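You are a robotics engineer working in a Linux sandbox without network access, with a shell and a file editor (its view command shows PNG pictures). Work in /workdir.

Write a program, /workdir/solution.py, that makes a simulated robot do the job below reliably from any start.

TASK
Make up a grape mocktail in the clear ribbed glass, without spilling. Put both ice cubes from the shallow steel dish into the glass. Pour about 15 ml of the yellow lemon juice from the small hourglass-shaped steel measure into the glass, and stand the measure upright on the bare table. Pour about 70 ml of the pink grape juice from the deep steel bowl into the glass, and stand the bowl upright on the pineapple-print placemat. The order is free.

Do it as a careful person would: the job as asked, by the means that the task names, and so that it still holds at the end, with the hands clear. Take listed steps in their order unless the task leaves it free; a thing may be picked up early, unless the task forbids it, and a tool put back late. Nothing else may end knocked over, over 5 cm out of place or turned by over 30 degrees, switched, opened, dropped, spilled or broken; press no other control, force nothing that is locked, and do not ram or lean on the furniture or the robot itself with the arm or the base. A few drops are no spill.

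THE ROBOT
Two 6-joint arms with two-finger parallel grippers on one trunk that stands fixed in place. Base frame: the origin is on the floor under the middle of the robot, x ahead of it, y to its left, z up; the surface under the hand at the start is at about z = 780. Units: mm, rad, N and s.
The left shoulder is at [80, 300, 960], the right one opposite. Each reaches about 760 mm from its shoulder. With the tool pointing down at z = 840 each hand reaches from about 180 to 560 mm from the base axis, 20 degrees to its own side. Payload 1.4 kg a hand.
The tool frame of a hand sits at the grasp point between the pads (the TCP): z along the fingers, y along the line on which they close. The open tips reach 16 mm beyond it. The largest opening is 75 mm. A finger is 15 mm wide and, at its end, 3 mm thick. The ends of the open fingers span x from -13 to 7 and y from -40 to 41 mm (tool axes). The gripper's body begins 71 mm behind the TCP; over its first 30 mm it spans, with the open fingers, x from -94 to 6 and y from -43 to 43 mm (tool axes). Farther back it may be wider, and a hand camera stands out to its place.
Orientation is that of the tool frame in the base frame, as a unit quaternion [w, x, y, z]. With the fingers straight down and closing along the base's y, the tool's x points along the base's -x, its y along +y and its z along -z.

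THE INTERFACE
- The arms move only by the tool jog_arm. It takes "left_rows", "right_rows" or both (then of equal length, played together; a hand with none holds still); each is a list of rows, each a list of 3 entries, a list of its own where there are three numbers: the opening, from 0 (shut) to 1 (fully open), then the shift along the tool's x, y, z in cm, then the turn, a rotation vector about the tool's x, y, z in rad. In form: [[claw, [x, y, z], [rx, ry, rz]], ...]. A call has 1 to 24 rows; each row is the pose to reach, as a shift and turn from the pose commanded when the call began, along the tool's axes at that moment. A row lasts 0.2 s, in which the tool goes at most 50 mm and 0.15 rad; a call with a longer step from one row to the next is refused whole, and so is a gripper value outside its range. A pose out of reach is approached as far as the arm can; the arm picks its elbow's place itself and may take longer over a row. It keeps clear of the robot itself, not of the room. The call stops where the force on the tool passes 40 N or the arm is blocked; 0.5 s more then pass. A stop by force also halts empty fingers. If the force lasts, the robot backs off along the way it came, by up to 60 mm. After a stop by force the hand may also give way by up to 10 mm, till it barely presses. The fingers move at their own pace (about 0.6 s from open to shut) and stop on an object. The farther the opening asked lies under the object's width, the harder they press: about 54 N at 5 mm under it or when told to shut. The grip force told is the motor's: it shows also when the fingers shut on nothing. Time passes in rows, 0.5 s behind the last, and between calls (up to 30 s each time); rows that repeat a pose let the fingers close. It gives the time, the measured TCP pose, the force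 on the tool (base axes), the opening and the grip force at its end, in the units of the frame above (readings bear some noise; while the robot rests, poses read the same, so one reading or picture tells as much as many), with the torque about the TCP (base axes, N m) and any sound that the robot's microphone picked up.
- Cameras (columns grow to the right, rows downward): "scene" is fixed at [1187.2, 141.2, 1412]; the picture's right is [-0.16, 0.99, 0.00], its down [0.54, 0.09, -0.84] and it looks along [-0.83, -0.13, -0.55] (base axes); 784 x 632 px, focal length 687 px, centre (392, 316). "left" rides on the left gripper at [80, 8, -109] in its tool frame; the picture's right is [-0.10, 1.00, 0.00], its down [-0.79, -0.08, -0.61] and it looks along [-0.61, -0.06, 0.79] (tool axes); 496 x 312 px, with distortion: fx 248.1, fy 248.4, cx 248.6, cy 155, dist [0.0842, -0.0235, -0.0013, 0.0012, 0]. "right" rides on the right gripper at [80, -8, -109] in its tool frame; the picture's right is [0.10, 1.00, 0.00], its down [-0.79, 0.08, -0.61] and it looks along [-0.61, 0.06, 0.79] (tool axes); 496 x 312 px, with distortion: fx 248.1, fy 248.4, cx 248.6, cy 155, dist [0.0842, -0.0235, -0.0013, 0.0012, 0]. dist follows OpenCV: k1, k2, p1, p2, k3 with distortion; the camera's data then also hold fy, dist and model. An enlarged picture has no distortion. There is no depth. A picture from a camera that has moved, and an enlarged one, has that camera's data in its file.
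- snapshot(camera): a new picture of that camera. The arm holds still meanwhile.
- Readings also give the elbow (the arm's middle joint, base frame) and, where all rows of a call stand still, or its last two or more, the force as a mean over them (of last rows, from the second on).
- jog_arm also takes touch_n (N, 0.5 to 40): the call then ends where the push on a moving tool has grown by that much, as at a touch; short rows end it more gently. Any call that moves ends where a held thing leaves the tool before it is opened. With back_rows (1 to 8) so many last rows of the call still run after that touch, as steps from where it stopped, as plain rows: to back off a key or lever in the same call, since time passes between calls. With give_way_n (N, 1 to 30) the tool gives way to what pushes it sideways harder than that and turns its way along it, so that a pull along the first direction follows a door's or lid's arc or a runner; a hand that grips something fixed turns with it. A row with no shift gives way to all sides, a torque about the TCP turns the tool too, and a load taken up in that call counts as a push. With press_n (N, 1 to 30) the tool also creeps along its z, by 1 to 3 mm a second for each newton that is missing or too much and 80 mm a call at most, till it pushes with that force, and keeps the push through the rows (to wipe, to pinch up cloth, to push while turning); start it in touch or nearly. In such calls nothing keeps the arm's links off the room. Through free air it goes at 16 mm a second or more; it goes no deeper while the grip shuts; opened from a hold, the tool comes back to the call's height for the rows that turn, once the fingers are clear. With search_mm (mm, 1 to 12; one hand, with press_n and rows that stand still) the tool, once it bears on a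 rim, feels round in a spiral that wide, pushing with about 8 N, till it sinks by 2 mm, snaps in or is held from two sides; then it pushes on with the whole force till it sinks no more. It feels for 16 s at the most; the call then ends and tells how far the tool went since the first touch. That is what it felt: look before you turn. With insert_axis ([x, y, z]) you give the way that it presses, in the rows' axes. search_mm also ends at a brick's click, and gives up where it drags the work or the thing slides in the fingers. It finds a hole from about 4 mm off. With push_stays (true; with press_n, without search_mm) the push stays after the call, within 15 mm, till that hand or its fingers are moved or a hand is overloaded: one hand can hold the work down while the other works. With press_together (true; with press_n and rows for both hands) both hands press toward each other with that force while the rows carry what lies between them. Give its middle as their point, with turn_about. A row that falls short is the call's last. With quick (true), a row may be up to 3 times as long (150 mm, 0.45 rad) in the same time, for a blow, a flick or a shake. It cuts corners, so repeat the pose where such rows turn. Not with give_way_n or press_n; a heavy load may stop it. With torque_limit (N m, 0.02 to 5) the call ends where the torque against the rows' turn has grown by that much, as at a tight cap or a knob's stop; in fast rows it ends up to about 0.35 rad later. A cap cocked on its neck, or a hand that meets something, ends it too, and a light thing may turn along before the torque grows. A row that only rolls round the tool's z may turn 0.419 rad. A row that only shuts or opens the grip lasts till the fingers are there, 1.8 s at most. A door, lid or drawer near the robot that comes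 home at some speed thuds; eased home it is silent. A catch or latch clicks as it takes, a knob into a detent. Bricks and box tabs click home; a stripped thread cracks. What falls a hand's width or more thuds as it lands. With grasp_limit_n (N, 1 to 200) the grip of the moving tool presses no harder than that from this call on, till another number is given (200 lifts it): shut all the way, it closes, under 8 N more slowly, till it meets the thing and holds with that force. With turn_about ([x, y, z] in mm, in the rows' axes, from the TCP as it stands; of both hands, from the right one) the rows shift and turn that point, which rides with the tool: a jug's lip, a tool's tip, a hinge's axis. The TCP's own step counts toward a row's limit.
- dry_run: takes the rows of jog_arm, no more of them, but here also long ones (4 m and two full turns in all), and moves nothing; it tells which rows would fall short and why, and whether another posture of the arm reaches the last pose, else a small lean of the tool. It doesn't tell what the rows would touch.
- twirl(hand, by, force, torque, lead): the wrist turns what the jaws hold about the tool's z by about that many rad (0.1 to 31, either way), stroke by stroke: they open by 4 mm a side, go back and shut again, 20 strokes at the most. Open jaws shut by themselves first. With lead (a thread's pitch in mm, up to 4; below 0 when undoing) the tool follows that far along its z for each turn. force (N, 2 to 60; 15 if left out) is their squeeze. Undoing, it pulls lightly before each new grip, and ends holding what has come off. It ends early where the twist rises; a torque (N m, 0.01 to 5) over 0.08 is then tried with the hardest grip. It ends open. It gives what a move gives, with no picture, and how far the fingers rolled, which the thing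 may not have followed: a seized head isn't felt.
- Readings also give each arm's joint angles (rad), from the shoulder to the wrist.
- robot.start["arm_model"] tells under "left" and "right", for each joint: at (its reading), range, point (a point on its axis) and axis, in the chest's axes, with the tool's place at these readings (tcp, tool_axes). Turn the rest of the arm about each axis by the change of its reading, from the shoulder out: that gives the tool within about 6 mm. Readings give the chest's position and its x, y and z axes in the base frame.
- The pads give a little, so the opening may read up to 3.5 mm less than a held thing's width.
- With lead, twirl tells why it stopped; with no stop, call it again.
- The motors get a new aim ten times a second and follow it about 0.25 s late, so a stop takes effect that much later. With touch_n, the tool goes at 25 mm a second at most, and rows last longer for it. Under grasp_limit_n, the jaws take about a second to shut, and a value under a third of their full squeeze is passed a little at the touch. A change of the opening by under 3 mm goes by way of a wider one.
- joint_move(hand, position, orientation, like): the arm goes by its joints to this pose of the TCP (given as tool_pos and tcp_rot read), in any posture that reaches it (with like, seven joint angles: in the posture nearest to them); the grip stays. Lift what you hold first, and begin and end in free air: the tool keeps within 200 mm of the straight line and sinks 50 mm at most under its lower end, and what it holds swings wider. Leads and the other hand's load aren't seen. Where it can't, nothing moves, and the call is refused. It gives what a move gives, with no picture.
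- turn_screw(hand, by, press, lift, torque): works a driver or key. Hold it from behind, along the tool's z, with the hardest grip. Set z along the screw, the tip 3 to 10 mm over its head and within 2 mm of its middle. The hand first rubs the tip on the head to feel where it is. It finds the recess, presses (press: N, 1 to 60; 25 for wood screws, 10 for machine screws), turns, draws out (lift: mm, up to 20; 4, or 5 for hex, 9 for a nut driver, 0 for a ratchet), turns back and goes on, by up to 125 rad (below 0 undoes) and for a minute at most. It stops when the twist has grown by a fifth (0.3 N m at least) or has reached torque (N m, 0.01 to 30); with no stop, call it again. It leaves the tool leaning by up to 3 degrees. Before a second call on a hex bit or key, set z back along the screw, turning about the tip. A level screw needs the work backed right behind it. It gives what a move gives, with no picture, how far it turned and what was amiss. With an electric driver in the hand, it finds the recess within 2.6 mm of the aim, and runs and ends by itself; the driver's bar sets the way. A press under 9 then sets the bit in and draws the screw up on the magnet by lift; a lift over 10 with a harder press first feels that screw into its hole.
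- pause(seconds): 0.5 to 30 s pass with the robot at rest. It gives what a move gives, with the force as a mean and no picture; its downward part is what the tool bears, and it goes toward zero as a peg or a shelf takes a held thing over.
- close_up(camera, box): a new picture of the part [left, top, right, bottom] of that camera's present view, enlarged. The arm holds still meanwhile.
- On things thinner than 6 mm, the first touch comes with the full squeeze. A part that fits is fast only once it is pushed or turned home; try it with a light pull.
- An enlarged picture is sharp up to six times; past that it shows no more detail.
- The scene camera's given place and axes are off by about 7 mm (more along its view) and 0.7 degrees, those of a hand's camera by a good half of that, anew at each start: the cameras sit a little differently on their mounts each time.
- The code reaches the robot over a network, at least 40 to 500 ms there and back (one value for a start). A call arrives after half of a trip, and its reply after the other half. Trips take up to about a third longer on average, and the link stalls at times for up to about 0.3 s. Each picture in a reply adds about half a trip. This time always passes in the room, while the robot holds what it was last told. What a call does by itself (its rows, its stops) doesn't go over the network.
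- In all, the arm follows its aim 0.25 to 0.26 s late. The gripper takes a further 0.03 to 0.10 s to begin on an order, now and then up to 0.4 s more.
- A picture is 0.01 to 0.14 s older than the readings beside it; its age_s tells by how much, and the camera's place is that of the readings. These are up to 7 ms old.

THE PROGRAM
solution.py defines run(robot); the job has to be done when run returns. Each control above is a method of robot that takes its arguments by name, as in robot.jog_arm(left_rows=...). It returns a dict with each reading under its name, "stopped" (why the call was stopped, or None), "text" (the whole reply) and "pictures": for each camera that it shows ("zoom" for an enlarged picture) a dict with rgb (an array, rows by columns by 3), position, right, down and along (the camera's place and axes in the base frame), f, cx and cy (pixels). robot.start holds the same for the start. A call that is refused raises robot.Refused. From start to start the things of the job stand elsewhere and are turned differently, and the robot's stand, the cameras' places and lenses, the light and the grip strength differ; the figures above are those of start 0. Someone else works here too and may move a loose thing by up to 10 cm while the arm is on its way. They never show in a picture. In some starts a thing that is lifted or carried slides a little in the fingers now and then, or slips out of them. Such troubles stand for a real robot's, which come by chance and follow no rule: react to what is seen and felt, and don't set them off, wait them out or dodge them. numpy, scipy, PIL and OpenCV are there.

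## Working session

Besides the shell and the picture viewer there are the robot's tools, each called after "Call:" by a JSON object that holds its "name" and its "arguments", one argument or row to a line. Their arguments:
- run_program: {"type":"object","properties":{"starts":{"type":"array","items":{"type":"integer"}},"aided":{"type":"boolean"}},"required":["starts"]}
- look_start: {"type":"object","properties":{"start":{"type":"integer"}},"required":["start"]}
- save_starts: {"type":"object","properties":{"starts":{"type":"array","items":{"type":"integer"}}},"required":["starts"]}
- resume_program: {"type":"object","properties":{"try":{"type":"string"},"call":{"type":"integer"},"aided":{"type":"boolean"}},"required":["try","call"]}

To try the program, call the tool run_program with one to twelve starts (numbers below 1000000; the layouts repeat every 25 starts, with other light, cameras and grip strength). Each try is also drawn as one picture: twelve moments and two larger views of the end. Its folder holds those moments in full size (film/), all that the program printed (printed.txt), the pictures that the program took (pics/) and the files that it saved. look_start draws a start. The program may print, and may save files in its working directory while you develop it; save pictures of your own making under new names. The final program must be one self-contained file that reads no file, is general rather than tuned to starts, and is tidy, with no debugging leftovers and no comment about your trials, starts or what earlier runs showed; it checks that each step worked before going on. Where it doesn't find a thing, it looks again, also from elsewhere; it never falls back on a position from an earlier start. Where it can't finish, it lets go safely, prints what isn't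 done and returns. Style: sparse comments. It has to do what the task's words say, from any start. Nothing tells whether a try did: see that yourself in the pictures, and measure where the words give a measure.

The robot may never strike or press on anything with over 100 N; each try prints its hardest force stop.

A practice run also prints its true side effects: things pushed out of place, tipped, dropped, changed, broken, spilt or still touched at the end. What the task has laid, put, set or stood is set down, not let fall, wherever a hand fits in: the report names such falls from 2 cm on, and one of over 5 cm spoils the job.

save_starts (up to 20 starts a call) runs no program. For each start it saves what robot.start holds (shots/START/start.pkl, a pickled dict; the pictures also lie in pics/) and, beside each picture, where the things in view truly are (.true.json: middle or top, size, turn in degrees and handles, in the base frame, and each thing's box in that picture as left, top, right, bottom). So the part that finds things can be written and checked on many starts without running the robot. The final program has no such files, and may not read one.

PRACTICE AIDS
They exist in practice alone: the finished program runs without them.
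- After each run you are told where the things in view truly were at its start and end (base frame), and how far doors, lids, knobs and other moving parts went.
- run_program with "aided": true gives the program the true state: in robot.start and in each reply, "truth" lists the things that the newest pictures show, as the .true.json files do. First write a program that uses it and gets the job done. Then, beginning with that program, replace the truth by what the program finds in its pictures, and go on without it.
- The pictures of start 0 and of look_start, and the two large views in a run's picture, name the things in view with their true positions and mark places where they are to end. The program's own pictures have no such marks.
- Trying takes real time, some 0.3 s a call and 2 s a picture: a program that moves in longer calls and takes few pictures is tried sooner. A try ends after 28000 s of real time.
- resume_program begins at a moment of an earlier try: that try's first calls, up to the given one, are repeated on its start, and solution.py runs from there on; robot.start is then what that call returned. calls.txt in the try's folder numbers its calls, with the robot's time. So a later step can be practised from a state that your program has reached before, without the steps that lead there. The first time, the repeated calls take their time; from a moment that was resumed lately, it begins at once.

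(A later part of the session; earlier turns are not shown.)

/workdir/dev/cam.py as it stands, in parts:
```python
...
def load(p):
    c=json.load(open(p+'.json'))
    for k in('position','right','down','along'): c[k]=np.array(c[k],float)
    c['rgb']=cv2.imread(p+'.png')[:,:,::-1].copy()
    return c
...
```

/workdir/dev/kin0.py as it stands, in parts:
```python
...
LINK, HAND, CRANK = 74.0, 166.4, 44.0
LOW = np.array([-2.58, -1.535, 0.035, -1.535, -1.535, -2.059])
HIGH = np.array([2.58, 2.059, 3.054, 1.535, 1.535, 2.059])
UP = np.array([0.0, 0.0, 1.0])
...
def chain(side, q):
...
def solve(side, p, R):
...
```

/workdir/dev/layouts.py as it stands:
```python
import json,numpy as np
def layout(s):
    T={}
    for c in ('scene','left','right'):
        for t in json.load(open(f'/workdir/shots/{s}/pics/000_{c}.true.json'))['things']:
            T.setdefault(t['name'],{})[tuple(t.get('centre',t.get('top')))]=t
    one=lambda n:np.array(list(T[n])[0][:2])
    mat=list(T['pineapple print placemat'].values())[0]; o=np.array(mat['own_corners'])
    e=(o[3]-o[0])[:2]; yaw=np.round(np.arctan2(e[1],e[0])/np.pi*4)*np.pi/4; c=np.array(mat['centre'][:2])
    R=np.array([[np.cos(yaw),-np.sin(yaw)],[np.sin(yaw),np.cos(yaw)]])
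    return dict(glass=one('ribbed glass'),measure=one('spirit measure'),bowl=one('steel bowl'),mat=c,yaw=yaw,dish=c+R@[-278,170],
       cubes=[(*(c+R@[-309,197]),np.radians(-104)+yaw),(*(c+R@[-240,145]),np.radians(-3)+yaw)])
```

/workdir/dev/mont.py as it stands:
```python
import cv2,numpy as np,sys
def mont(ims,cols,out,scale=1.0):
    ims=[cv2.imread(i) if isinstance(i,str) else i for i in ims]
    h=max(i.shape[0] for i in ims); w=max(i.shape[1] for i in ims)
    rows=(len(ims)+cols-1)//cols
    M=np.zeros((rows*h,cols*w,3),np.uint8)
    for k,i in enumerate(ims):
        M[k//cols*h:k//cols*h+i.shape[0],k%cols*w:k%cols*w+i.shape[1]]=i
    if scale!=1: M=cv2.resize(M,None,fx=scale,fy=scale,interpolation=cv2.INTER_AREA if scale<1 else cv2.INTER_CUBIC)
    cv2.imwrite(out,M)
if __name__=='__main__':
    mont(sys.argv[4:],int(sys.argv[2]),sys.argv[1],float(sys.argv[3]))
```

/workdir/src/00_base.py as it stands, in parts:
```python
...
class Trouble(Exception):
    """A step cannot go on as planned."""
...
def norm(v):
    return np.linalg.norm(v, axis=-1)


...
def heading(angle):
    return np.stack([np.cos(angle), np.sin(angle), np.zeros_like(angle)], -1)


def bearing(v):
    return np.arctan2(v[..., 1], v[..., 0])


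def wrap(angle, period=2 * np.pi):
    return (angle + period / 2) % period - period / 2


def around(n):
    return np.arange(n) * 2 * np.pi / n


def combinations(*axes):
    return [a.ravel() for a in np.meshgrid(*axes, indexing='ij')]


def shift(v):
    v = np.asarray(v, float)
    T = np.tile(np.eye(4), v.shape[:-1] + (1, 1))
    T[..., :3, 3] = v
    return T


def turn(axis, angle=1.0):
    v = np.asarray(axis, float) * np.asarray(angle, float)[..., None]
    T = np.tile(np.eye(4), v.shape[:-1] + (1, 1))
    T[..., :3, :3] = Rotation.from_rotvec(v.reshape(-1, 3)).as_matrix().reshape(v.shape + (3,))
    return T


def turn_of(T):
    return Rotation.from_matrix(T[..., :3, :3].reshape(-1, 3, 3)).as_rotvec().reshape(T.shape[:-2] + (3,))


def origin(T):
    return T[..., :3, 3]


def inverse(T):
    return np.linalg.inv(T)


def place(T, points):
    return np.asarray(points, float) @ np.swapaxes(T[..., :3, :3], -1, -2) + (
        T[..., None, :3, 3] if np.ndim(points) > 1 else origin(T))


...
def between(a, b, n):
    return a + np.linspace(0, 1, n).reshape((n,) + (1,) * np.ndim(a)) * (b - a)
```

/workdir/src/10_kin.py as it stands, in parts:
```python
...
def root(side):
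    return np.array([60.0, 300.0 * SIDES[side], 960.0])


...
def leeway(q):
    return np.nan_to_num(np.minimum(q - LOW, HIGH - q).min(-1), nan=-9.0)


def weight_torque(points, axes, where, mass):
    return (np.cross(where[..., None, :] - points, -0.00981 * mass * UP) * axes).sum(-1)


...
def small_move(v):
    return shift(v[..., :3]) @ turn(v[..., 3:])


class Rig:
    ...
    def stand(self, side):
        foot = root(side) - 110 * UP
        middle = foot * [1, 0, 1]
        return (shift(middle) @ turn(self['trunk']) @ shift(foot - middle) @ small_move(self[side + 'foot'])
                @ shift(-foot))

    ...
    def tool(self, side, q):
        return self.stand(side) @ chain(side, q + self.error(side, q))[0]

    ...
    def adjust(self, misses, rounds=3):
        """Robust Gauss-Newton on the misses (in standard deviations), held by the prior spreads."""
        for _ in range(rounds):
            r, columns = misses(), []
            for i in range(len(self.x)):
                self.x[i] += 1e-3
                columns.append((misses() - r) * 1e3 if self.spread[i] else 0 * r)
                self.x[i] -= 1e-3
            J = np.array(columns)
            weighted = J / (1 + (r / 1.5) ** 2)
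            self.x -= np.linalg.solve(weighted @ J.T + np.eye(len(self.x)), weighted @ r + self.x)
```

```bash
cd /workdir; cat > src/20_view.py <<'E'
# Pictures

FINGERS_IN_VIEW = np.array([(-.33, -.20), (-.19, -.13), (-.19, .28), (.18, .28), (.18, -.19), (.33, -.19),
                            (.86, .35), (.86, .70), (-.86, .70), (-.86, .34)])


class View:
    """A picture, placed in the table's frame by the rig."""

    def __init__(self, picture, rig, camera, q=None):
        self.rig, self.camera, self.q = rig, camera, q
        self.rgb = np.asarray(picture['rgb'], np.float32)
        self.size = np.array(self.rgb.shape[1::-1])
        self.focal = np.array([picture['f'], picture.get('fy', picture['f'])])
        self.centre = np.array([picture['cx'], picture['cy']]) - .5
        self.dist = np.asarray(picture.get('dist', np.zeros(5)), float)
        self.read = shift(picture['position'])
        u, _, v = np.linalg.svd(np.column_stack([picture[k] for k in ('right', 'down', 'along')]))
        self.read[:3, :3] = u @ v
        if q is not None:
            self.read = inverse(chain(camera, q)[0]) @ self.read

    def pose(self):
        if self.q is None:
            return self.read @ small_move(self.rig['scene'])
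        return self.rig.tool(self.camera, self.q) @ self.read @ small_move(self.rig[self.camera + 'mount'])

    def project(self, points, pose=None):
        p = place(inverse(self.pose() if pose is None else pose), points)
        x, y = np.moveaxis(p[..., :2] / np.maximum(p[..., 2:], 1e-3), -1, 0).clip(-9, 9)
        k1, k2, p1, p2 = self.dist[:4]
        r = np.minimum(x * x + y * y, 2)
        grow = 1 + k1 * r + k2 * r * r
        return self.centre + self.focal * np.stack([x * grow + 2 * p1 * x * y + p2 * (r + 2 * x * x),
                                                    y * grow + 2 * p2 * x * y + p1 * (r + 2 * y * y)], -1)

    def rays(self, pixels):
        flat = ((np.asarray(pixels, float) - self.centre) / self.focal).reshape(-1, 1, 2)
        xy = cv2.undistortPoints(flat, np.eye(3), self.dist).reshape(np.shape(pixels))
        return np.concatenate([xy, np.ones_like(xy[..., :1])], -1)

    def on_level(self, rays, z):
        T = self.pose()
        d = rays @ T[:3, :3].T
        return origin(T) + d * ((z - T[2, 3]) / np.minimum(d[..., 2:], -1e-3))

    def shows(self, pixels, border=2):
        seen = ((pixels > border) & (pixels < self.size - 1 - border)).all(-1)
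        if self.q is not None:
            hidden = np.zeros(self.size[::-1], np.uint8)
            cv2.fillPoly(hidden, [np.int32(self.centre + self.focal * FINGERS_IN_VIEW)], 1)
            at = np.int32(np.clip(pixels, 0, self.size - 1))
            seen &= hidden[at[..., 1], at[..., 0]] == 0
        return seen

    def colours(self, pixels):
        return cv2.remap(self.rgb, np.float32(pixels), None, cv2.INTER_LINEAR, borderMode=cv2.BORDER_REPLICATE)

    def flatten(self, grid):
        pixels = self.project(grid)
        return self.colours(pixels), self.shows(pixels)


def level_grid(middle, half, step):
    nx, ny = (np.ones(2) * half / step).astype(int)
    x, y = np.meshgrid(np.arange(-nx, nx + 1) * step, np.arange(-ny, ny + 1) * step)
    return np.dstack([x, y, 0 * x]) + middle


def blur(image, sigma):
    return cv2.GaussianBlur(np.float32(image), (0, 0), sigma)


def find_mat(view):
    """Pose of the bright rectangle with teal leaves; its x points away from the robot."""
    step, middle = 5.0, np.array([600.0, 0.0, MAT_TOP])
    image, seen = view.flatten(level_grid(middle, 1000, step))
    r, g, b = np.moveaxis(image, -1, 0)
    teal = seen & (g > 1.25 * r + 12) & (g > .9 * b) & (b > r + 10)
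    if teal.sum() < 40:
        return None
    white = np.percentile(g[seen & (blur(teal, 4) > .05)], 75)
    bright = np.float32(np.where(teal, 1, np.clip((g / white - .55) * 5, -1, 1)) * seen)
    inner = tuple(int(v) + 1 for v in 2 * MAT_HALF / step)
    centre, best = (len(g) - 1) / 2, (0, None)
    for yaw in np.arange(-90, 90, 1.5):
        M = cv2.getRotationMatrix2D((centre, centre), yaw, 1)
        light, leaves = (cv2.warpAffine(np.float32(a), M, g.shape) for a in (bright, teal))

        def total(a, grow):
            return cv2.boxFilter(a, -1, (inner[0] + grow, inner[1] + grow), normalize=False)

        score = 7 * total(light, 0) - 3 * total(light, 10) - 3 * total(light, -10) + 10 * total(leaves, 0)
        row, col = np.unravel_index(score.argmax(), score.shape)
        if score[row, col] > best[0]:
            best = score[row, col], shift(middle) @ turn(UP, yaw * DEG) @ shift(
                [(col - centre) * step, (row - centre) * step, 0])
    T = best[1]
    return T if T is None or T[:2, 0] @ T[:2, 3] > 0 else T @ turn(UP, np.pi)


def sight_mat_edges(view, reach):
    """Misses of the placemat's edges as seen, as a function of the rig."""
    rig, rays, normals = view.rig, [], []
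    for normal in (X, Y, -X, -Y):
        along = np.cross(UP, normal)
        line = normal * (abs(normal[:2]) @ MAT_HALF) + between(-along, along, 30) * (abs(along[:2]) @ MAT_HALF - 12)
        pixels = view.project(place(rig.mat(), line[:, None] + between(-normal, normal, 61) * reach))
        green = view.colours(pixels)[..., 1]
        inside, outside = green[:, :8].mean(1), green[:, -8:].mean(1)
        level = (green - outside[:, None]) / np.maximum(inside - outside, 1)[:, None]
        for i in np.flatnonzero(view.shows(pixels).all(1) & (inside > outside + 60)):
            k = max(np.argmax(level[i] < .62), 1)
            rays.append(view.rays(pixels[i, k - 1:k + 1].mean(0)))
            normals.append(normal[:2])
    rays, normals = np.reshape(rays, (-1, 3)), np.reshape(normals, (-1, 2))

    def misses():
        on_mat = place(inverse(rig.mat()), view.on_level(rays, MAT_TOP))[:, :2]
        return ((on_mat * normals).sum(1) - abs(normals) @ MAT_HALF) / (reach / 6)
    return misses


def print_pattern(image):
    smooth = blur(image, 1)
    tone = np.log(smooth + 25)
    pattern = np.dstack([tone[..., 0] - tone[..., 2], tone[..., 1] - tone[..., 0], smooth[..., 1] / 300])
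    return pattern - blur(pattern, 7)


def peak(score):
    """Sub-pixel place (x, y) of a well-rounded maximum inside the array, else None."""
    i, j = np.unravel_index(score.argmax(), score.shape)
    s = score[i - 1:i + 2, j - 1:j + 2]
    if s.shape != (3, 3):
        return None
    mixed = (s[2, 2] + s[0, 0] - s[2, 0] - s[0, 2]) / 4
    curve = -np.array([[s[1, 2] + s[1, 0] - 2 * s[1, 1], mixed], [mixed, s[2, 1] + s[0, 1] - 2 * s[1, 1]]])
    weak, strong = np.linalg.eigvalsh(curve)
    if weak <= .12 * strong:
        return None
    return np.array([j, i]) + np.linalg.solve(curve, [(s[1, 2] - s[1, 0]) / 2, (s[2, 1] - s[0, 1]) / 2])


def match_print(view, scene, pose, scale, half, reach, least):
    """Pairs of pixels, in a hand's view and in the scene view, that show the same spot of the placemat."""
    pixels = np.dstack(np.meshgrid(*[(np.arange(n // scale) + .5) * scale - .5 for n in view.size]))
    rays = view.rays(pixels) @ pose[:3, :3].T
    spots = origin(pose) + rays * (MAT_TOP - pose[2, 3]) / np.minimum(rays[..., 2:], -1e-3)
    in_scene = scene.project(spots)
    usable = (view.shows(pixels) & scene.shows(in_scene) & (rays[..., 2] < -.35)
              & (abs(place(inverse(view.rig.mat()), spots)[..., :2]) < MAT_HALF + 45).all(-1))
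    usable = cv2.erode(np.uint8(usable), np.ones((2 * half + 1,) * 2, np.uint8), borderValue=0)
    expected = print_pattern(scene.colours(in_scene))
    actual = cv2.copyMakeBorder(print_pattern(view.colours(pixels)), *[reach] * 4, cv2.BORDER_REPLICATE)
    here, there, gap = [], [], 18 // scale
    for i, j in np.argwhere(usable[::gap, ::gap]) * gap:
        patch = expected[i - half:i + half + 1, j - half:j + half + 1]
        if patch.std() < .02:
            continue
        score = cv2.matchTemplate(actual[i - half:i + half + 2 * reach + 1, j - half:j + half + 2 * reach + 1],
                                  patch, cv2.TM_CCOEFF_NORMED)
        at = peak(score) if score.max() > least else None
        if at is not None:
            here.append(pixels[i, j] + (at - reach) * scale)
            there.append(in_scene[i, j])
    return np.reshape(here, (-1, 2)), np.reshape(there, (-1, 2))


def sight_print(view, scene):
    """Misses between a hand's view and the scene view of the placemat's print; None if they don't match."""
    start = pose = view.pose()
    spread = np.array([12, 12, 12, 4 * DEG, 4 * DEG, 4 * DEG])
    x = np.zeros(6)
    for scale, half, reach, least in ((2, 11, 24, .55), (2, 9, 5, .65), (1, 12, 4, .75)):
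        here, there = match_print(view, scene, pose, scale, half, reach, least)
        if len(here) < 10:
            return None
        rays = scene.rays(there)
        spots = scene.on_level(rays, MAT_TOP)

        def off(x):
            return np.r_[(view.project(spots, start @ small_move(x * spread)) - here).ravel(), x * scale / 2]

        for width in (reach * scale / 3, reach * scale / 10):
            x = least_squares(off, x, loss='cauchy', f_scale=width, max_nfev=25).x
        pose = start @ small_move(x * spread)
    good = norm(view.project(spots, pose) - here) < .8
    if good.sum() < 20 or good.mean() < .6:
        return None
    here, rays, weight = here[good], rays[good], min(np.sqrt(120 / good.sum()), 2)
    return lambda: (view.project(scene.on_level(rays, MAT_TOP)) - here).ravel() * weight


E
cat > dev/common.py <<'E'
import sys,glob,pickle,json,time
sys.path.insert(0,'/workdir/dev')
for _f in sorted(glob.glob('/workdir/src/*.py')): exec(compile(open(_f).read(),_f,'exec'))
from layouts import layout
from mont import mont
np.set_printoptions(precision=2,suppress=True,linewidth=200)
def start(s): return pickle.load(open(f'/workdir/shots/{s}/start.pkl','rb'))
def scene_rig(d):
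    rig=Rig(); v=View(d['pictures']['scene'],rig,'scene'); rig.mat_guess=find_mat(v)
    for reach in (20,8,5):
        e=sight_mat_edges(v,reach); rig.adjust(e)
    return rig,v,e
def true_to_est(rig,L): return rig.mat()@inverse(shift([*L['mat'],MAT_TOP])@turn(UP,L['yaw']))
def bgr(a): return np.ascontiguousarray(np.uint8(np.clip(a,0,255))[...,::-1])
E
cat > dev/t2.py <<'E'
from common import *
t=time.time()
for s in range(40):
    rig,v,e=scene_rig(start(s)); L=layout(s); M=rig.mat()
    print(s,M[:2,3]-L['mat'],round((bearing(M[:3,0])-L['yaw'])/DEG,1),len(e()),np.median(abs(e())).round(2),rig['scene'][2].round(1),end=' | ' if s%2==0 else '\n')
print((time.time()-t)/40)
D=pickle.load(open('runs/004_start0/calib.pkl','rb'))['data']; P=pickle.load(open('runs/004_start0/poses.pkl','rb'))
rig,v,e=scene_rig(start(0)); S=[e]
for k in (0,12,15,19,21,36,48,51,62,66):
    t=time.time(); d=D[k]; h=View(d['pic'],rig,d['side'],d['read']-np.array([.14,.03,.01,0,.05,.035])*DEG*np.sign(d['q']-d['prev'])); m=sight_print(h,v); t1=time.time()
    if m is None: print('none'); continue
    b=np.median(abs(m())); S.append(m); rig.adjust(lambda:np.concatenate([f() for f in S]),4)
    print(k,len(m())//2,b.round(2),np.median(abs(m())).round(2),round(t1-t,2),round(time.time()-t1,2))
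A=true_to_est(rig,layout(0))
for side in SIDES:
    E=[]
    for d,p in zip(D,P):
        if d['side']!=side: continue
        T=inverse(A)@View(d['pic'],rig,side,d['read']-np.array([.14,.03,.01,0,.05,.035])*DEG*np.sign(d['q']-d['prev'])).pose()
        E.append(np.r_[origin(T)-p['tp'],Rotation.from_matrix(T[:3,:3]@p['tR'].T).as_rotvec()/DEG])
    print(side,np.mean(E,0),np.std(E,0),rig[side+'zero']/DEG,rig['trunk']/DEG)
E
python3 dev/t2.py
```

```text
0 [-0.57  0.06] -0.5 78 0.13 3.5 | 1 [  7.85 -11.38] 1.1 86 0.09 8.6
2 [-1.1  -5.66] 0.2 96 0.16 1.1 | 3 [-5.12 -3.58] -0.1 99 0.12 15.8
4 [ -0.23 -11.61] -0.1 54 0.11 0.2 | 5 [9.28 5.42] 0.1 86 0.2 2.7
6 [ 6.79 -5.8 ] -0.3 93 0.12 9.6 | 7 [1.39 5.69] 0.3 89 0.1 11.1
8 [ 9.13 -3.01] 0.0 78 0.15 3.2 | 9 [ -8.54 -11.71] 0.6 61 0.11 5.4
10 [-4.85  2.8 ] -0.5 81 0.1 5.1 | 11 [-2.82 -4.09] -0.2 94 0.11 5.1
12 [ 0.77 -6.15] 0.3 110 0.2 -3.4 | 13 [-1.   -5.64] -0.3 72 0.09 4.4
14 [ 6.62 -0.97] 0.3 77 0.15 -0.4 | 15 [6.63 3.48] -0.1 90 0.14 6.0
16 [-6.03  3.28] 0.5 84 0.11 -8.8 | 17 [-2.15  1.18] -0.1 90 0.17 2.1
18 [2.27 1.6 ] -0.1 87 0.19 -2.5 | 19 [-2.16 -1.02] -0.2 120 0.21 5.8
20 [6.66 6.09] -0.4 84 0.22 9.1 | 21 [  7.23 -11.24] 0.3 80 0.16 9.8
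22 [-7.84 -0.49] -0.3 83 0.11 5.1 | 23 [ 2.19 19.59] 0.5 58 0.08 -0.0
24 [6.48 0.98] 0.2 81 0.19 7.3 | 25 [3.16 0.61] 0.1 74 0.12 2.9
26 [7.42 2.05] -0.8 84 0.22 -8.7 | 27 [ 3.55 -8.44] -0.2 104 0.26 3.3
28 [ 0.77 -0.36] -0.4 87 0.12 7.2 | 29 [4.45 5.94] -0.2 56 0.14 0.5
30 [2.73 0.57] 0.1 119 0.18 5.1 | 31 [ -4.05 -14.46] 0.2 90 0.2 0.3
32 [1.4  0.74] -0.7 79 0.26 -9.1 | 33 [11.54 -3.5 ] 0.1 80 0.2 7.5
34 [-10.68  11.98] -0.2 56 0.21 8.2 | 35 [1.9  0.71] -0.0 79 0.19 -1.0
36 [  1.74 -12.17] 0.3 109 0.12 0.2 | 37 [-1.96  2.09] 0.0 84 0.22 -9.6
38 [ 9.41 -1.96] -0.1 88 0.14 -6.2 | 39 [-9.66 -1.5 ] -0.3 84 0.18 5.6
0.2782411813735962
0 56 11.06 0.08 0.28 0.12
12 34 6.02 0.08 0.17 0.22
15 35 3.0 0.17 0.17 0.32
19 48 0.35 0.2 0.21 0.43
21 44 1.2 0.26 0.25 0.53
36 40 9.15 0.15 0.22 0.63
48 36 1.9 0.16 0.2 0.72
51 46 2.82 0.1 0.2 0.82
62 54 0.9 0.1 0.21 0.92
66 43 1.66 0.46 0.2 1.02
left [-0.27  1.18  1.4  -0.19  0.13  0.02] [0.96 1.19 0.73 0.18 0.24 0.17] [ 0.43  0.02 -0.02  0.05 -0.15  2.37] [ 0.18 -0.94 -0.28]
right [-0.8  -0.46  0.75 -0.18  0.14 -0.03] [1.48 1.96 0.85 0.17 0.24 0.15] [-0.28  0.27 -0.55  0.13  1.62  1.15] [ 0.18 -0.94 -0.28]
```

```bash
cd /workdir; sed -i 's|weighted = J / (1 + (r / 1.5) \*\* 2)|weighted = J / np.maximum(abs(r) / max(.7, np.percentile(abs(r), 93)), 1) ** 2|' src/10_kin.py; sed -i 's|here, there, gap = \[\], \[\], 18 // scale|here, there, gap = [], [], 12 // scale|' src/20_view.py; sed -i 's/for s in range(40)/for s in range(2)/' dev/t2.py; python3 dev/t2.py
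```

```text
0 [-0.43 -0.14] -0.5 78 0.18 3.5 | 1 [  7.9  -11.31] 1.1 86 0.09 8.5
0.015018773078918458
0 121 7.32 0.06 0.5 0.12
12 79 3.97 0.09 0.26 0.22
15 70 1.8 0.13 0.29 0.31
19 101 0.23 0.12 0.36 0.42
21 87 0.97 0.17 0.45 0.52
36 83 6.3 0.06 0.37 0.64
48 75 1.37 0.13 0.35 0.71
51 95 1.89 0.06 0.34 0.86
62 113 0.54 0.08 0.4 0.92
66 86 1.12 0.38 0.34 1.01
left [-0.25  1.19  1.39 -0.2   0.13  0.05] [1.02 1.34 0.9  0.21 0.28 0.17] [ 0.38  0.04 -0.01 -0.02 -0.14  2.38] [ 0.13 -0.9  -0.25]
right [-0.87 -0.37  0.65 -0.16  0.09 -0.04] [1.28 1.61 0.62 0.14 0.2  0.15] [-0.2   0.   -0.47  0.17  1.64  1.33] [ 0.13 -0.9  -0.25]
```

```bash
cd /workdir; cat > dev/t3.py <<'E'
from common import *
D=pickle.load(open('runs/004_start0/calib.pkl','rb'))['data']; P=pickle.load(open('runs/004_start0/poses.pkl','rb'))
def mk(d,rig): return View(d['pic'],rig,d['side'],d['read']-np.array([.14,.03,.01,0,.05,.035])*DEG*np.sign(d['q']-d['prev']))
for ks in ((0,12,15,19,21,36,48,51,62),(1,13,16,19,21,37,50,56,68,69),(0,12,19,36,51,62)):
  rig,v,e=scene_rig(start(0)); S=[e]
  for k in ks:
    m=sight_print(mk(D[k],rig),v); S.append(m); rig.adjust(lambda:np.concatenate([f() for f in S]),2)
  rig.adjust(lambda:np.concatenate([f() for f in S]),8)
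  print([float(np.median(abs(m())).round(2)) for m in S],rig['scene'][:3],rig['scene'][3:]/DEG,rig.x@rig.x)
  A=true_to_est(rig,layout(0))
  for side in SIDES:
    E=[]
    for d,p in zip(D,P):
        if d['side']!=side: continue
        T=inverse(A)@mk(d,rig).pose()
        E.append(np.r_[origin(T)-p['tp'],Rotation.from_matrix(T[:3,:3]@p['tR'].T).as_rotvec()/DEG])
    print(side,np.mean(E,0),np.std(E,0),rig[side+'zero']/DEG,rig['trunk']/DEG,rig[side+'sag']/DEG)
E
python3 dev/t3.py
```

```text
[0.2, 0.08, 0.14, 0.16, 0.16, 0.17, 0.13, 0.14, 0.07, 0.08] [ 0.16 -0.28  5.3 ] [-0.25 -0.07 -0.16] 26.129994127068596
left [-0.17  1.25  1.11 -0.24  0.1   0.03] [1.02 1.4  0.94 0.22 0.28 0.17] [ 0.15  0.07 -0.02 -0.04 -0.18  2.42] [-0.13 -0.86 -0.16] [ 0.    0.02  0.    0.29 -0.89  0.  ]
right [ 0.31 -0.55  0.62 -0.01  0.03 -0.03] [0.74 0.94 0.89 0.09 0.1  0.15] [ 0.28 -0.25  0.21 -0.15  1.63  2.21] [-0.13 -0.86 -0.16] [ 0.   -0.02 -0.    0.05  0.34  0.  ]
[0.18, 0.12, 0.22, 0.12, 0.12, 0.18, 0.2, 0.24, 0.19, 0.11, 0.11] [-1.46 -1.33  6.94] [-0.27 -0.26 -0.29] 29.22449156236573
left [ 0.23  1.19  0.09 -0.01 -0.02  0.09] [0.94 1.57 0.84 0.14 0.21 0.14] [-0.52  0.58  1.29 -1.42 -0.46  1.47] [ 0.31 -1.26 -0.16] [ 0.   -0.03  0.05 -0.21 -0.89  0.  ]
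right [-0.18 -0.78  1.54  0.15  0.06 -0.09] [1.05 1.03 0.99 0.17 0.18 0.15] [ 0.12 -0.28  0.48 -0.35  1.3   1.91] [ 0.31 -1.26 -0.16] [ 0.    0.02  0.01  0.02 -0.3   0.  ]
[0.18, 0.08, 0.11, 0.15, 0.08, 0.05, 0.08] [0.67 0.01 5.85] [-0.22 -0.22 -0.24] 14.821805545917215
left [ 0.53  0.44  0.99 -0.13  0.17 -0.  ] [0.91 1.01 0.77 0.11 0.18 0.17] [ 0.2   0.05  0.53 -0.29 -0.04  1.98] [ 0.33 -1.07 -0.39] [ 0.    0.01  0.    0.06 -0.32  0.  ]
right [-0.37 -0.45 -0.09  0.02  0.07 -0.12] [1.   1.1  0.77 0.08 0.09 0.15] [ 0.46  0.16  0.2  -0.22  1.89  1.96] [ 0.33 -1.07 -0.39] [ 0.   -0.01 -0.   -0.04  0.26  0.  ]
```

```bash
cd /workdir; python3 - <<'E'
p='src/20_view.py'; s=open(p).read()
s=s.replace("def __init__(self, picture, rig, camera, q=None):","def __init__(self, picture, rig, camera, q=None, play=0.0):")
s=s.replace("""            self.read = inverse(chain(camera, q)[0]) @ self.read
""","""            self.read = inverse(chain(camera, q)[0]) @ self.read
            self.q = q - play
""")
open(p,'w').write(s)
E
sed -i "s/d\['read'\]-np.array/d['read'],np.array/" dev/t3.py; python3 dev/t3.py
```

```text
[0.19, 0.08, 0.09, 0.09, 0.08, 0.15, 0.07, 0.1, 0.06, 0.07] [-0.04 -0.34  5.3 ] [-0.28 -0.13 -0.17] 14.426192977383675
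left [-0.42  0.32  0.42 -0.08 -0.03 -0.02] [0.57 0.68 0.4  0.07 0.06 0.05] [-0.22  0.26  0.39 -0.47 -0.66  2.1 ] [-0.07 -1.1  -0.18] [0.   0.02 0.01 0.03 0.14 0.  ]
right [-0.04  0.4   0.45 -0.06  0.05  0.04] [0.55 0.78 0.44 0.05 0.07 0.04] [ 0.46  0.41  0.44 -0.94  1.73  2.24] [-0.07 -1.1  -0.18] [ 0.   -0.01  0.01  0.07  0.25  0.  ]
[0.17, 0.07, 0.11, 0.06, 0.07, 0.13, 0.16, 0.12, 0.08, 0.08, 0.08] [0.52 0.03 5.11] [-0.27 -0.18 -0.21] 13.309199909830816
left [-0.33  0.11  0.13 -0.   -0.01  0.01] [0.28 0.49 0.47 0.05 0.05 0.05] [-0.11  0.68  0.31 -0.31 -0.51  1.89] [ 0.11 -1.28 -0.33] [ 0.   -0.02  0.   -0.17 -0.1   0.  ]
right [-0.34  0.17  0.71 -0.01  0.03 -0.05] [0.28 0.29 0.26 0.06 0.06 0.04] [ 0.59  0.76 -0.31 -0.54  1.7   2.25] [ 0.11 -1.28 -0.33] [ 0.    0.    0.01  0.13 -0.1   0.  ]
[0.18, 0.06, 0.1, 0.07, 0.08, 0.04, 0.06] [-0.05  0.47  4.88] [-0.25 -0.28 -0.24] 9.974583193377768
left [-0.49 -0.12  0.6  -0.    0.04 -0.04] [0.49 0.93 0.64 0.16 0.13 0.07] [-0.34  0.34  0.43 -0.43 -0.62  1.61] [ 0.32 -1.15 -0.35] [ 0.   -0.    0.   -0.02 -0.09  0.  ]
right [-0.63  0.53 -0.12 -0.02  0.04  0.03] [0.68 0.61 0.56 0.07 0.09 0.05] [ 0.53  0.36 -0.12 -0.14  1.88  1.91] [ 0.32 -1.15 -0.35] [ 0.    0.   -0.   -0.05  0.23  0.  ]
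```

```bash
cd /workdir; cat > src/05_things.py <<'E'
# The vessels

class Vessel:
    """A round vessel. Its frame sits in the middle of its rim; outline lists (depth under the rim, radius)."""

    def __init__(self, name, outline, stands_on=TABLE):
        self.name = name
        self.depths, self.radii = np.array(outline, float).T
        self.radius, self.height = self.radii[0], self.depths[-1]
        self.flare = np.arctan2(self.radii[0] - self.radii[1], self.depths[1])
        self.top = stands_on + self.height
        self.at = None

    def skin(self):
        depth, angle = combinations(np.linspace(0, self.height, 6), around(20))
        return heading(angle) * np.interp(depth, self.depths, self.radii)[:, None] - depth[:, None] * UP

    def distance(self, points):
        d = points - self.at
        aside = norm(d[..., :2]) - np.interp(-d[..., 2], self.depths, self.radii)
        return np.where((aside > 0) & (d[..., 2] > 0), np.hypot(aside, d[..., 2]), np.maximum(aside, d[..., 2]))


def make_vessels():
    return (Vessel('glass', [(0, 34), (115, 29)]),
            Vessel('ice dish', [(0, 78), (36, 68)]),
            Vessel('measure', [(0, 21.5), (53, 8.6), (88, 19)]),
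            Vessel('bowl', [(0, 70), (62, 41)], MAT_TOP))


E
cat > src/40_plan.py <<'E'
# Clearance

FINGER_Z = np.array([13, 5, -5, -17, -29, -41, -50, -58])
FINGER_BACK = np.array([-3, -9, -18, -29, -41, -55, -72, -94])
FINGER_THICK = np.array([3, 4.5, 6.5, 10, 14.5, 19.5, 24, 28])
FINGER_FRONT = 7.0
PLATFORM = np.array([[-80, -447, 700], [162, 447, 853]])


def hand_points(opening):
    points = [(x, side * (opening / 2 + y), z)
              for z, back, thick in zip(FINGER_Z, FINGER_BACK, FINGER_THICK) for side in (-1, 1)
              for x, y in ((FINGER_FRONT, 0), (FINGER_FRONT, thick), (back, 0), (back, thick), (back / 2, thick))]
    for z, half in ((-71, max(43, opening / 2 + 28)), (-95, 43)):
        points += [(x, y, z) for x in np.linspace(-94, 8, 5) for y in np.linspace(-half, half, 5)
                   if z > -80 or abs(y) == half]
    return np.array(points, float)


def arm_balls(rig, side, q):
    """Balls that cover an arm: the first 9 its inner part, the last 7 its hand (the last 2 the gripper)."""
    T, P, axes = chain(side, q + rig.error(side, q))
    base, shoulder, elbow, wrist, knuckle = (P[..., i, :] for i in range(5))
    balls = [(base - 80 * UP, 45), (shoulder - 10 * UP, 52)]
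    balls += [(shoulder + t * (elbow - shoulder), 40) for t in (.2, .4, .6, .8)] + [(elbow, 62)]
    balls += [(elbow + t * (wrist - elbow), 42) for t in (.25, .45, .65, .85)] + [(wrist, 46)]
    balls += [(knuckle - d * axes[..., 4, :], 39) for d in (0, 35, 65)]
    balls += [(place(T, p), r) for p, r in (([-44, 0, -122], 36), ([-82, 0, -102], 20), ([20, 0, -129], 12),
                                            ([50, 0, -129], 12), ([86, 0, -127], 21), ([-44, 0, -72], 62),
                                            ([-8, 0, -14], 32))]
    return place(rig.stand(side), np.stack([p for p, _ in balls], -2)), np.array([r for _, r in balls], float)


def ball_gap(a, ra, b, rb):
    return (norm(a[..., :, None, :] - b[..., None, :, :]) - ra[:, None] - rb).min((-1, -2))


class Room:
    """What an arm has to stay clear of: its opening and load are given, the other arm stands still."""

    def __init__(self, rig, side, vessels, other_q=None, opening=75.0, load=(), floor=TABLE):
        self.rig, self.side, self.floor = rig, side, floor
        self.vessels = [v for v in vessels if v.at is not None]
        self.points = np.vstack([hand_points(opening), np.reshape(load, (-1, 3))])
        self.load = np.reshape(load, (-1, 3))[::3]
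        other = 'left' if side == 'right' else 'right'
        self.other = None if other_q is None else arm_balls(rig, other, other_q)

    def distance(self, p):
        beyond = np.maximum(PLATFORM[0] - p, p - PLATFORM[1])
        on_mat = place(inverse(self.rig.mat()), p)
        gaps = [p[..., 2] - self.floor, norm(beyond.clip(0)), norm(p[..., :2] - [-55, 0]) - 45,
                # Beside and behind the placemat stand other people's things.
                np.maximum(MAT_HALF[0] + 45 - on_mat[..., 0], on_mat[..., 2] - 480),
                np.maximum(np.maximum(MAT_HALF[1] + 30 - abs(on_mat[..., 1]), -MAT_HALF[0] - on_mat[..., 0]),
                           on_mat[..., 2] - 60)]
        return np.min(gaps + [v.distance(p) for v in self.vessels], 0)

    def gap(self, q):
        flat = np.reshape(q, (-1, 6))
        gaps = np.full(len(flat), -999.0)
        valid = np.flatnonzero(leeway(flat) > 0)
        for part in np.array_split(valid, len(valid) // 1000 + 1) if len(valid) else ():
            T = self.rig.tool(self.side, flat[part])
            balls, radii = arm_balls(self.rig, self.side, flat[part])
            found = [self.distance(place(T, self.points)).min(-1),
                     (self.distance(balls[:, 6:-2]) - radii[6:-2]).min(-1),
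                     ball_gap(balls[:, :9], radii[:9], balls[:, -7:], radii[-7:])]
            if len(self.load):
                load = place(T, self.load), np.full(len(self.load), 8.0)
                found.append(ball_gap(balls[:, :12], radii[:12], *load))
                balls, radii = np.concatenate([balls, load[0]], 1), np.r_[radii, load[1]]
            if self.other:
                found.append(ball_gap(balls[:, 6:], radii[6:], *self.other) - 15)
            gaps[part] = np.min(found, 0)
        return gaps.reshape(np.shape(q)[:-1])


# Planning

def densify(knots, step):
    parts = [between(a, b, int(np.max(abs(b - a) / step)) + 2)[1:] for a, b in zip(knots, knots[1:])]
    return np.vstack([knots[0]] + parts)


def route(room, a, b, joints=lambda s: s, step=.03, scatter=.45, wanted=30.0):
    """Joints along a clear way from state a to b; it may be as tight as its ends only near them."""
    rng = np.random.default_rng(0)
    ends = room.gap(joints(np.array([a, b])))
    spare = min(.05, leeway(joints(np.array([a, b]))).min() - .01)
    ways = [[a, b]]
    for size in np.linspace(.15, 1.6, 240):
        along = np.sort(rng.uniform(0, 1, rng.integers(1, 3)))
        aside = rng.normal(size=len(a)) + .5 * rng.normal(size=(len(along), len(a)))
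        ways.append([a, *(a + along[:, None] * (b - a) + aside * scatter * size), b])
    best = (-np.inf, None)
    for knots in ways:
        q = joints(densify(knots, step))
        if leeway(q).min() < spare or abs(np.diff(q, axis=0)).max() > .3:
            continue
        gone = np.r_[0, np.cumsum(abs(np.diff(q, axis=0)).max(1))] * 60
        need = np.minimum(np.minimum(ends[0] + gone, ends[1] + gone[-1] - gone) - 3, wanted)
        gap = room.gap(q)
        if (gap >= need).all():
            return q
        if (gap >= np.minimum(need, 10)).all() and (gap - need).min() > best[0]:
            best = (gap - need).min(), q
    return best[1]


def upright_route(room, grip, start, end):
    """Like route, for a vessel that stays upright between two of its poses."""
    knuckle, base = place(grip, [-CRANK, 0, -HAND]), root(room.side)

    def state(V):
        k = place(V, knuckle) - base
        spin = bearing(V[:3, 0])
        return np.r_[bearing(k), norm(k[:2]), k[2], spin - bearing(k), turn_of(turn(UP, -spin) @ V)]

    def joints(s):
        V = (shift(base + heading(s[:, 0]) * s[:, 1:2] + s[:, 2:3] * UP) @ turn(UP, s[:, 0] + s[:, 3])
             @ turn(s[:, 4:]) @ shift(-knuckle))
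        return room.rig.joints(room.side, V @ grip)

    a, b = state(start), state(end)
    short = wrap(b[3] - a[3])
    for spin in (short, short - np.copysign(2 * np.pi, short)):
        b[3] = a[3] + spin
        q = route(room, a, b, joints, np.array([.025, 10, 10, .04, .03, .03, .03]),
                  np.array([.2, 60, 70, .3, 0, 0, 0]), 22.0)
        if q is not None:
            return q
    return None


def merit(room, q, enough=15.0, least=4.0):
    """How comfortable each row of postures is, from 0 to about 1; negative where it won't do."""
    spare = leeway(q).min(-1)
    score = np.full(spare.shape, -1.0)
    valid = spare > .06
    if valid.any():
        gap = room.gap(q[valid]).min(-1)
        score[valid] = np.where(gap > least, np.minimum(np.minimum(gap / enough, np.sqrt(spare[valid] / .4)), 1)
                                + .1 * np.minimum(spare[valid], .8) + np.minimum(gap, 40) / 400, -1)
    return score


def slanted(slant):
    """Fingers down; a positive slant lowers the camera's side."""
    return turn(Y, np.pi - np.asarray(slant))


def rim_grip(bowl, slant, handed):
    """The tool in the bowl's frame when it pinches the wall, and the way out of that grip."""
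    downhill = np.array([np.sin(slant), 0, np.cos(slant)])
    level = downhill @ [FINGER_FRONT, 0, FINGER_Z[0]] - np.interp(slant, [35 * DEG, 62 * DEG], [26, 20])
    front = np.linalg.solve([downhill, X, Y], [level, FINGER_FRONT, 0])
    back = np.linalg.solve([downhill, X - .95 * UP, Y], [level, -13, 0])
    wall = shift([bowl.radius - 1.5, 0, 0]) @ turn(Y, bowl.flare + DEG)
    return wall @ turn(UP, handed * np.pi / 2) @ slanted(slant) @ shift(-(front + back) / 2), wall[:3, 2]


def waist_grip(measure, slant):
    return shift(-(measure.depths[1] - 1) * UP) @ slanted(slant) @ shift([1, 0, -3]), UP


def pour_poses(vessel, glass, direction, spin, tilt):
    """The vessel tilted toward a direction, its lip over the glass and its wall just clear of the rim."""
    slope = np.minimum(vessel.flare + np.maximum(tilt, 14 * DEG), np.pi / 2)
    inset = np.interp(tilt, [0, 14 * DEG, 40 * DEG], [-12, 18, 25])
    height = np.maximum((np.maximum(inset, 18) * np.cos(slope) + 11) / np.sin(slope), 15)
    lip = (inset - glass.radius)[..., None] * X + height[..., None] * UP
    return (shift(glass.at) @ turn(UP, direction) @ shift(lip) @ turn(Y, tilt) @ shift(-vessel.radius * X)
            @ turn(UP, spin))


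E
cat > src/50_arm.py <<'E'
# Moving

FRICTION = np.array([.0045, .012, .008, .007, .007, .0055])
PLAY = np.array([.14, .03, .01, 0, .05, .035]) * DEG
STIFFNESS = np.array([80, 80, 80, 10, 10, 10])
FREE, CARRY, CREEP = (190, .6), (110, .4), (55, .25)


class Halted(Trouble):
    """The robot stopped a move."""


class Arm:
    """Plays joint paths as rows, leading each joint by its friction and by its droop under a load."""

    def __init__(self, robot, rig, side):
        self.robot, self.rig, self.side = robot, rig, side
        self.take(robot.start)
        self.aim, self.goal = self.q.copy(), self.q.copy()
        self.claw = self.opening
        self.drift, self.play, self.trim = np.zeros((3, 6))
        self.load = (0.0, np.zeros(3))

    def take(self, reply):
        j, s = reply[self.side + '_joint angles'], SIDES[self.side]
        self.q = np.array([-s * j[0], j[1], j[3], j[4], -s * (j[5] - np.pi / 2), -s * j[6]])
        self.opening = reply[self.side + '_opening']

    def tool(self):
        return self.rig.tool(self.side, self.q - self.play)

    def droop(self, q):
        T, points, axes = chain(self.side, q)
        return weight_torque(points, axes, place(T, self.load[1]), self.load[0]) / STIFFNESS

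    def send(self, aims, **options):
        aims = np.vstack([self.aim, np.clip(aims, LOW - [0, 0, .1, 0, .02, 0], HIGH)])
        T = chain(self.side, aims)[0]
        steps = inverse(T[:-1]) @ T[1:]
        splits = np.maximum(norm(origin(steps)) / 47, norm(turn_of(steps)) / .14).astype(int) + 2
        aims = np.vstack([between(a, b, n)[1:] for a, b, n in zip(aims, aims[1:], splits)])
        for first in range(0, len(aims), 24):
            part = aims[first:first + 24]
            moves = inverse(chain(self.side, self.aim)[0]) @ chain(self.side, part)[0]
            rows = [[float(np.clip(self.claw / 75, 0, 1)), (origin(m) / 10).tolist(), turn_of(m).tolist()]
                    for m in moves]
            reply = self.robot.jog_arm(**{self.side + '_rows': rows}, **options)
            self.take(reply)
            self.aim, self.play = part[-1], PLAY * self.drift
            if reply['stopped']:
                self.aim, self.goal = self.q.copy(), self.q.copy()
                raise Halted(f'the {self.side} arm was stopped: {reply["stopped"]}')

    def lead(self, goals):
        aims = []
        for goal, droop in zip(goals, self.droop(goals)):
            self.drift = np.clip(self.drift + (goal - self.goal) / .002, -1, 1)
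            self.trim = self.trim * np.exp(-abs(goal - self.goal).max() / .5)
            self.goal = goal
            aims.append(goal + FRICTION * self.drift - droop + self.trim)
        return np.array(aims)

    def follow(self, path, pace=FREE, **options):
        path = np.vstack([self.goal, path])
        if leeway(path[1:]).min() < -.02:
            raise Trouble(f'a pose is out of reach of the {self.side} arm')
        T = chain(self.side, path)[0]
        steps = inverse(T[:-1]) @ T[1:]
        spans = np.max([norm(origin(steps)) / pace[0], norm(turn_of(steps)) / pace[1],
                        abs(np.diff(path, axis=0)).max(1) / max(1.5 * pace[1], .3)], 0)
        clock = np.r_[0, np.cumsum(spans + 1e-6)] / .2
        ramp = 1 if pace is FREE else 3
        calls = int(clock[-1] / (23 - ramp)) + 1
        count = max(int(clock[-1] / calls) + 1 + ramp, 2)
        rate = np.minimum(np.minimum(np.arange(count), np.arange(count)[::-1]), ramp) + 1.0
        for call in range(calls):
            times = (call + np.cumsum(rate) / rate.sum()) * clock[-1] / calls
            self.send(self.lead(np.column_stack([np.interp(times, clock, joint) for joint in path.T])), **options)

    def line(self, T, pace=CREEP, **options):
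        start = self.rig.tool(self.side, self.goal)
        moves = between(np.zeros(6), np.r_[origin(inverse(start) @ T), turn_of(inverse(start) @ T)], 16)
        self.follow(self.rig.joints(self.side, start @ small_move(moves[1:])), pace, **options)

    def settle(self, within=1.5):
        for _ in range(4):
            miss = inverse(self.tool()) @ self.rig.tool(self.side, self.goal)
            if norm(origin(miss)) < within and norm(turn_of(miss)) < within / 120:
                break
            error = self.goal - (self.q - self.play)
            wrong = abs(error) > [.001, .0015, .0015, .003, .003, .003]
            onward = wrong & (error * self.drift > .7 * abs(error))
            self.trim = np.clip(self.trim + np.where(onward, .9, .4) * error * wrong, -.06, .06)
            self.drift = np.where(wrong, np.sign(error), self.drift)
            self.send(self.lead(np.array([self.goal])))

    def grip(self, opening, **options):
        self.claw = opening
        self.send([self.aim] * 2, **options)


E
cat > dev/t4.py <<'E'
from common import *
for s in range(25):
    t0=time.time()
    L=layout(s); rig=Rig(); rig.mat_guess=shift([*L['mat'],MAT_TOP])@turn(UP,L['yaw'])
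    V=glass,dish,measure,bowl=make_vessels()
    for v,k in zip(V,('glass','dish','measure','bowl')): v.at=np.r_[L[k],v.top]
    out=f'{s:2d}'
    for v,grips,op,shut,tilts,spins in ((measure,[waist_grip(measure,b*DEG) for b in (-42,-33)],64,20,[0,14,30,55,80],around(24)),(bowl,[rim_grip(bowl,b*DEG,h) for b in (22,45,60) for h in (1,-1)],30,5,[0,20,40,60,75],np.radians(np.arange(75,286,15)))):
      for side in SIDES:
        out+=' | '+side[0]
        for G,way in grips:
            others=[o for o in V if o is not v]
            P=shift(v.at)@turn(UP,around(72)[:,None])@shift(np.array([0*way,45*way,90*UP]))@G
            m1=merit(Room(rig,side,others,None,op),rig.joints(side,P)).max()
            if m1<0: out+='   -    '; continue
            g,d=combinations(around(24),spins)
            P=pour_poses(v,glass,g[:,None],d[:,None],np.radians(tilts)[None])@G
            m=merit(Room(rig,side,others,None,shut,place(inverse(G),v.skin())),rig.joints(side,P),10)
            out+=f' {m1:.1f}/{m.max():.1f}'
    print(out,round(time.time()-t0,1))
E
python3 dev/t4.py
```

```text
 0 | l 0.5/0.7   -     | r 1.1/0.7 1.1/0.6 | l   -       -       -       -       -       -     | r   -       -     0.7/1.1 0.7/1.1 1.1/1.1 1.1/1.1 0.2
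 1 | l   -       -     | r 1.1/0.7 1.1/0.7 | l   -       -       -       -       -       -     | r   -       -       -       -       -       -     0.1
 2 | l   -       -     | r 1.1/0.7 1.1/0.6 | l   -       -       -       -       -       -     | r   -       -       -       -     1.1/1.1 1.1/1.1 0.1
 3 | l   -       -     | r 1.1/0.7 1.1/0.7 | l   -       -       -       -       -       -     | r   -       -     1.1/1.1 1.1/1.1 1.1/1.1 1.1/1.1 0.2
 4 | l 1.0/0.7 1.0/0.6 | r 1.1/0.7 1.1/0.5 | l 1.2/1.1 1.2/1.1 1.2/1.1 1.1/1.1 1.1/1.1 1.1/1.1 | r   -       -       -       -     0.9/1.1 1.0/1.1 0.2
 5 | l 1.1/0.7 1.1/0.7 | r 1.1/0.7 1.1/0.5 | l   -       -       -       -     1.0/1.1 1.0/1.1 | r   -       -       -       -     0.6/1.1 0.5/1.1 0.2
 6 | l 1.1/0.7 1.1/0.7 | r 1.1/0.7 1.1/0.5 | l 1.1/1.1 1.1/1.1 1.2/1.1 1.2/1.1 1.1/1.1 1.1/1.1 | r   -       -       -       -       -       -     0.2
 7 | l   -       -     | r 0.7/0.7 0.7/0.6 | l   -       -     1.1/1.1 1.1/1.1 1.1/1.1 1.1/1.1 | r 1.1/1.1 1.1/1.1 1.2/1.1 1.2/1.1 1.1/1.1 1.1/1.1 0.3
 8 | l   -       -     | r 1.1/0.7 1.1/0.7 | l 1.1/1.1 1.1/1.1 1.2/1.1 1.2/1.1 1.1/1.1 1.1/1.1 | r   -       -     1.1/1.1 1.1/1.1 1.1/1.1 1.1/1.1 0.2
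 9 | l   -       -     | r   -       -     | l 1.1/1.1 1.1/1.1 1.2/1.1 1.2/1.1 1.1/1.1 1.1/1.1 | r 0.5/1.1 0.5/1.1 1.1/1.1 1.1/1.1 1.1/1.1 1.1/1.1 0.2
10 | l   -       -     | r 1.1/0.7 1.1/0.7 | l   -       -       -       -       -       -     | r   -       -     1.1/1.1 1.1/1.1 1.1/1.1 1.1/1.1 0.2
11 | l   -       -     | r 0.9/0.7 0.9/0.6 | l   -       -       -       -     0.9/1.1 0.9/1.1 | r   -       -       -       -       -       -     0.1
12 | l   -       -     | r 1.1/0.7 1.1/0.6 | l   -       -       -       -       -       -     | r 1.1/1.1 1.1/1.1 1.2/1.1 1.2/1.1 1.1/1.1 1.1/1.1 0.2
13 | l 1.1/0.7 1.0/0.6 | r 1.1/-1.0 1.1/-1.0 | l   -       -     0.8/1.1 0.8/1.1 1.1/1.1 1.1/1.1 | r 1.2/1.0 1.2/0.9 1.2/1.1 1.2/1.1 1.1/1.1 1.1/1.1 0.2
14 | l   -       -     | r 1.1/0.7 1.1/0.7 | l   -       -     0.8/1.1 0.9/1.1 1.1/1.1 1.1/1.1 | r   -       -     1.1/1.1 1.1/1.1 1.1/1.1 1.1/1.1 0.2
15 | l 1.1/0.7 1.1/0.6 | r 1.1/0.7 1.1/0.5 | l   -       -     1.1/1.1 1.1/1.1 1.1/1.1 1.1/1.1 | r 1.2/1.1 1.2/1.1 1.2/1.1 1.2/1.1 1.1/1.1 1.1/1.1 0.3
16 | l   -       -     | r 0.6/0.7 0.8/0.7 | l   -       -       -       -       -       -     | r 1.2/0.9 1.2/0.9 1.2/1.1 1.2/1.1 1.1/1.0 1.1/0.8 0.2
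17 | l   -       -     | r 1.1/0.7 1.1/0.6 | l   -       -       -       -       -       -     | r   -       -     1.1/1.1 1.1/1.1 1.1/1.1 1.1/1.1 0.1
18 | l 0.8/0.7 0.6/0.6 | r 1.1/0.6 1.1/0.5 | l   -       -       -       -       -       -     | r   -       -       -       -     0.6/1.1 0.6/1.1 0.1
19 | l   -       -     | r 1.1/0.7 1.1/0.7 | l   -       -       -       -       -       -     | r   -       -     0.7/1.1 0.7/1.1 1.1/1.1 1.1/1.1 0.2
20 | l   -       -     | r 1.1/0.7 1.1/0.7 | l   -       -       -       -       -       -     | r   -       -     1.1/1.1 1.1/1.1 1.1/1.1 1.1/1.1 0.1
21 | l   -       -     | r 1.1/0.7 1.1/0.7 | l   -       -       -       -       -       -     | r 1.2/0.9 1.2/1.1 1.2/1.1 1.2/1.1 1.1/1.1 1.1/1.1 0.2
22 | l 1.1/0.7 1.0/0.7 | r 1.1/0.6 1.1/0.5 | l   -       -       -       -     1.0/1.1 1.0/1.1 | r   -       -       -       -       -       -     0.1
23 | l   -       -     | r 1.1/0.7 1.1/0.5 | l 1.1/1.1 1.1/1.1 1.2/1.1 1.2/1.1 1.1/1.1 1.1/1.1 | r   -       -     1.1/1.1 1.1/1.1 1.1/1.1 1.1/1.1 0.2
24 | l   -       -     | r 1.1/0.7 1.1/0.7 | l 0.9/1.1 0.9/1.1 1.2/1.1 1.2/1.1 1.1/1.1 1.1/1.1 | r   -       -       -       -     0.9/1.1 0.9/1.1 0.2
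```

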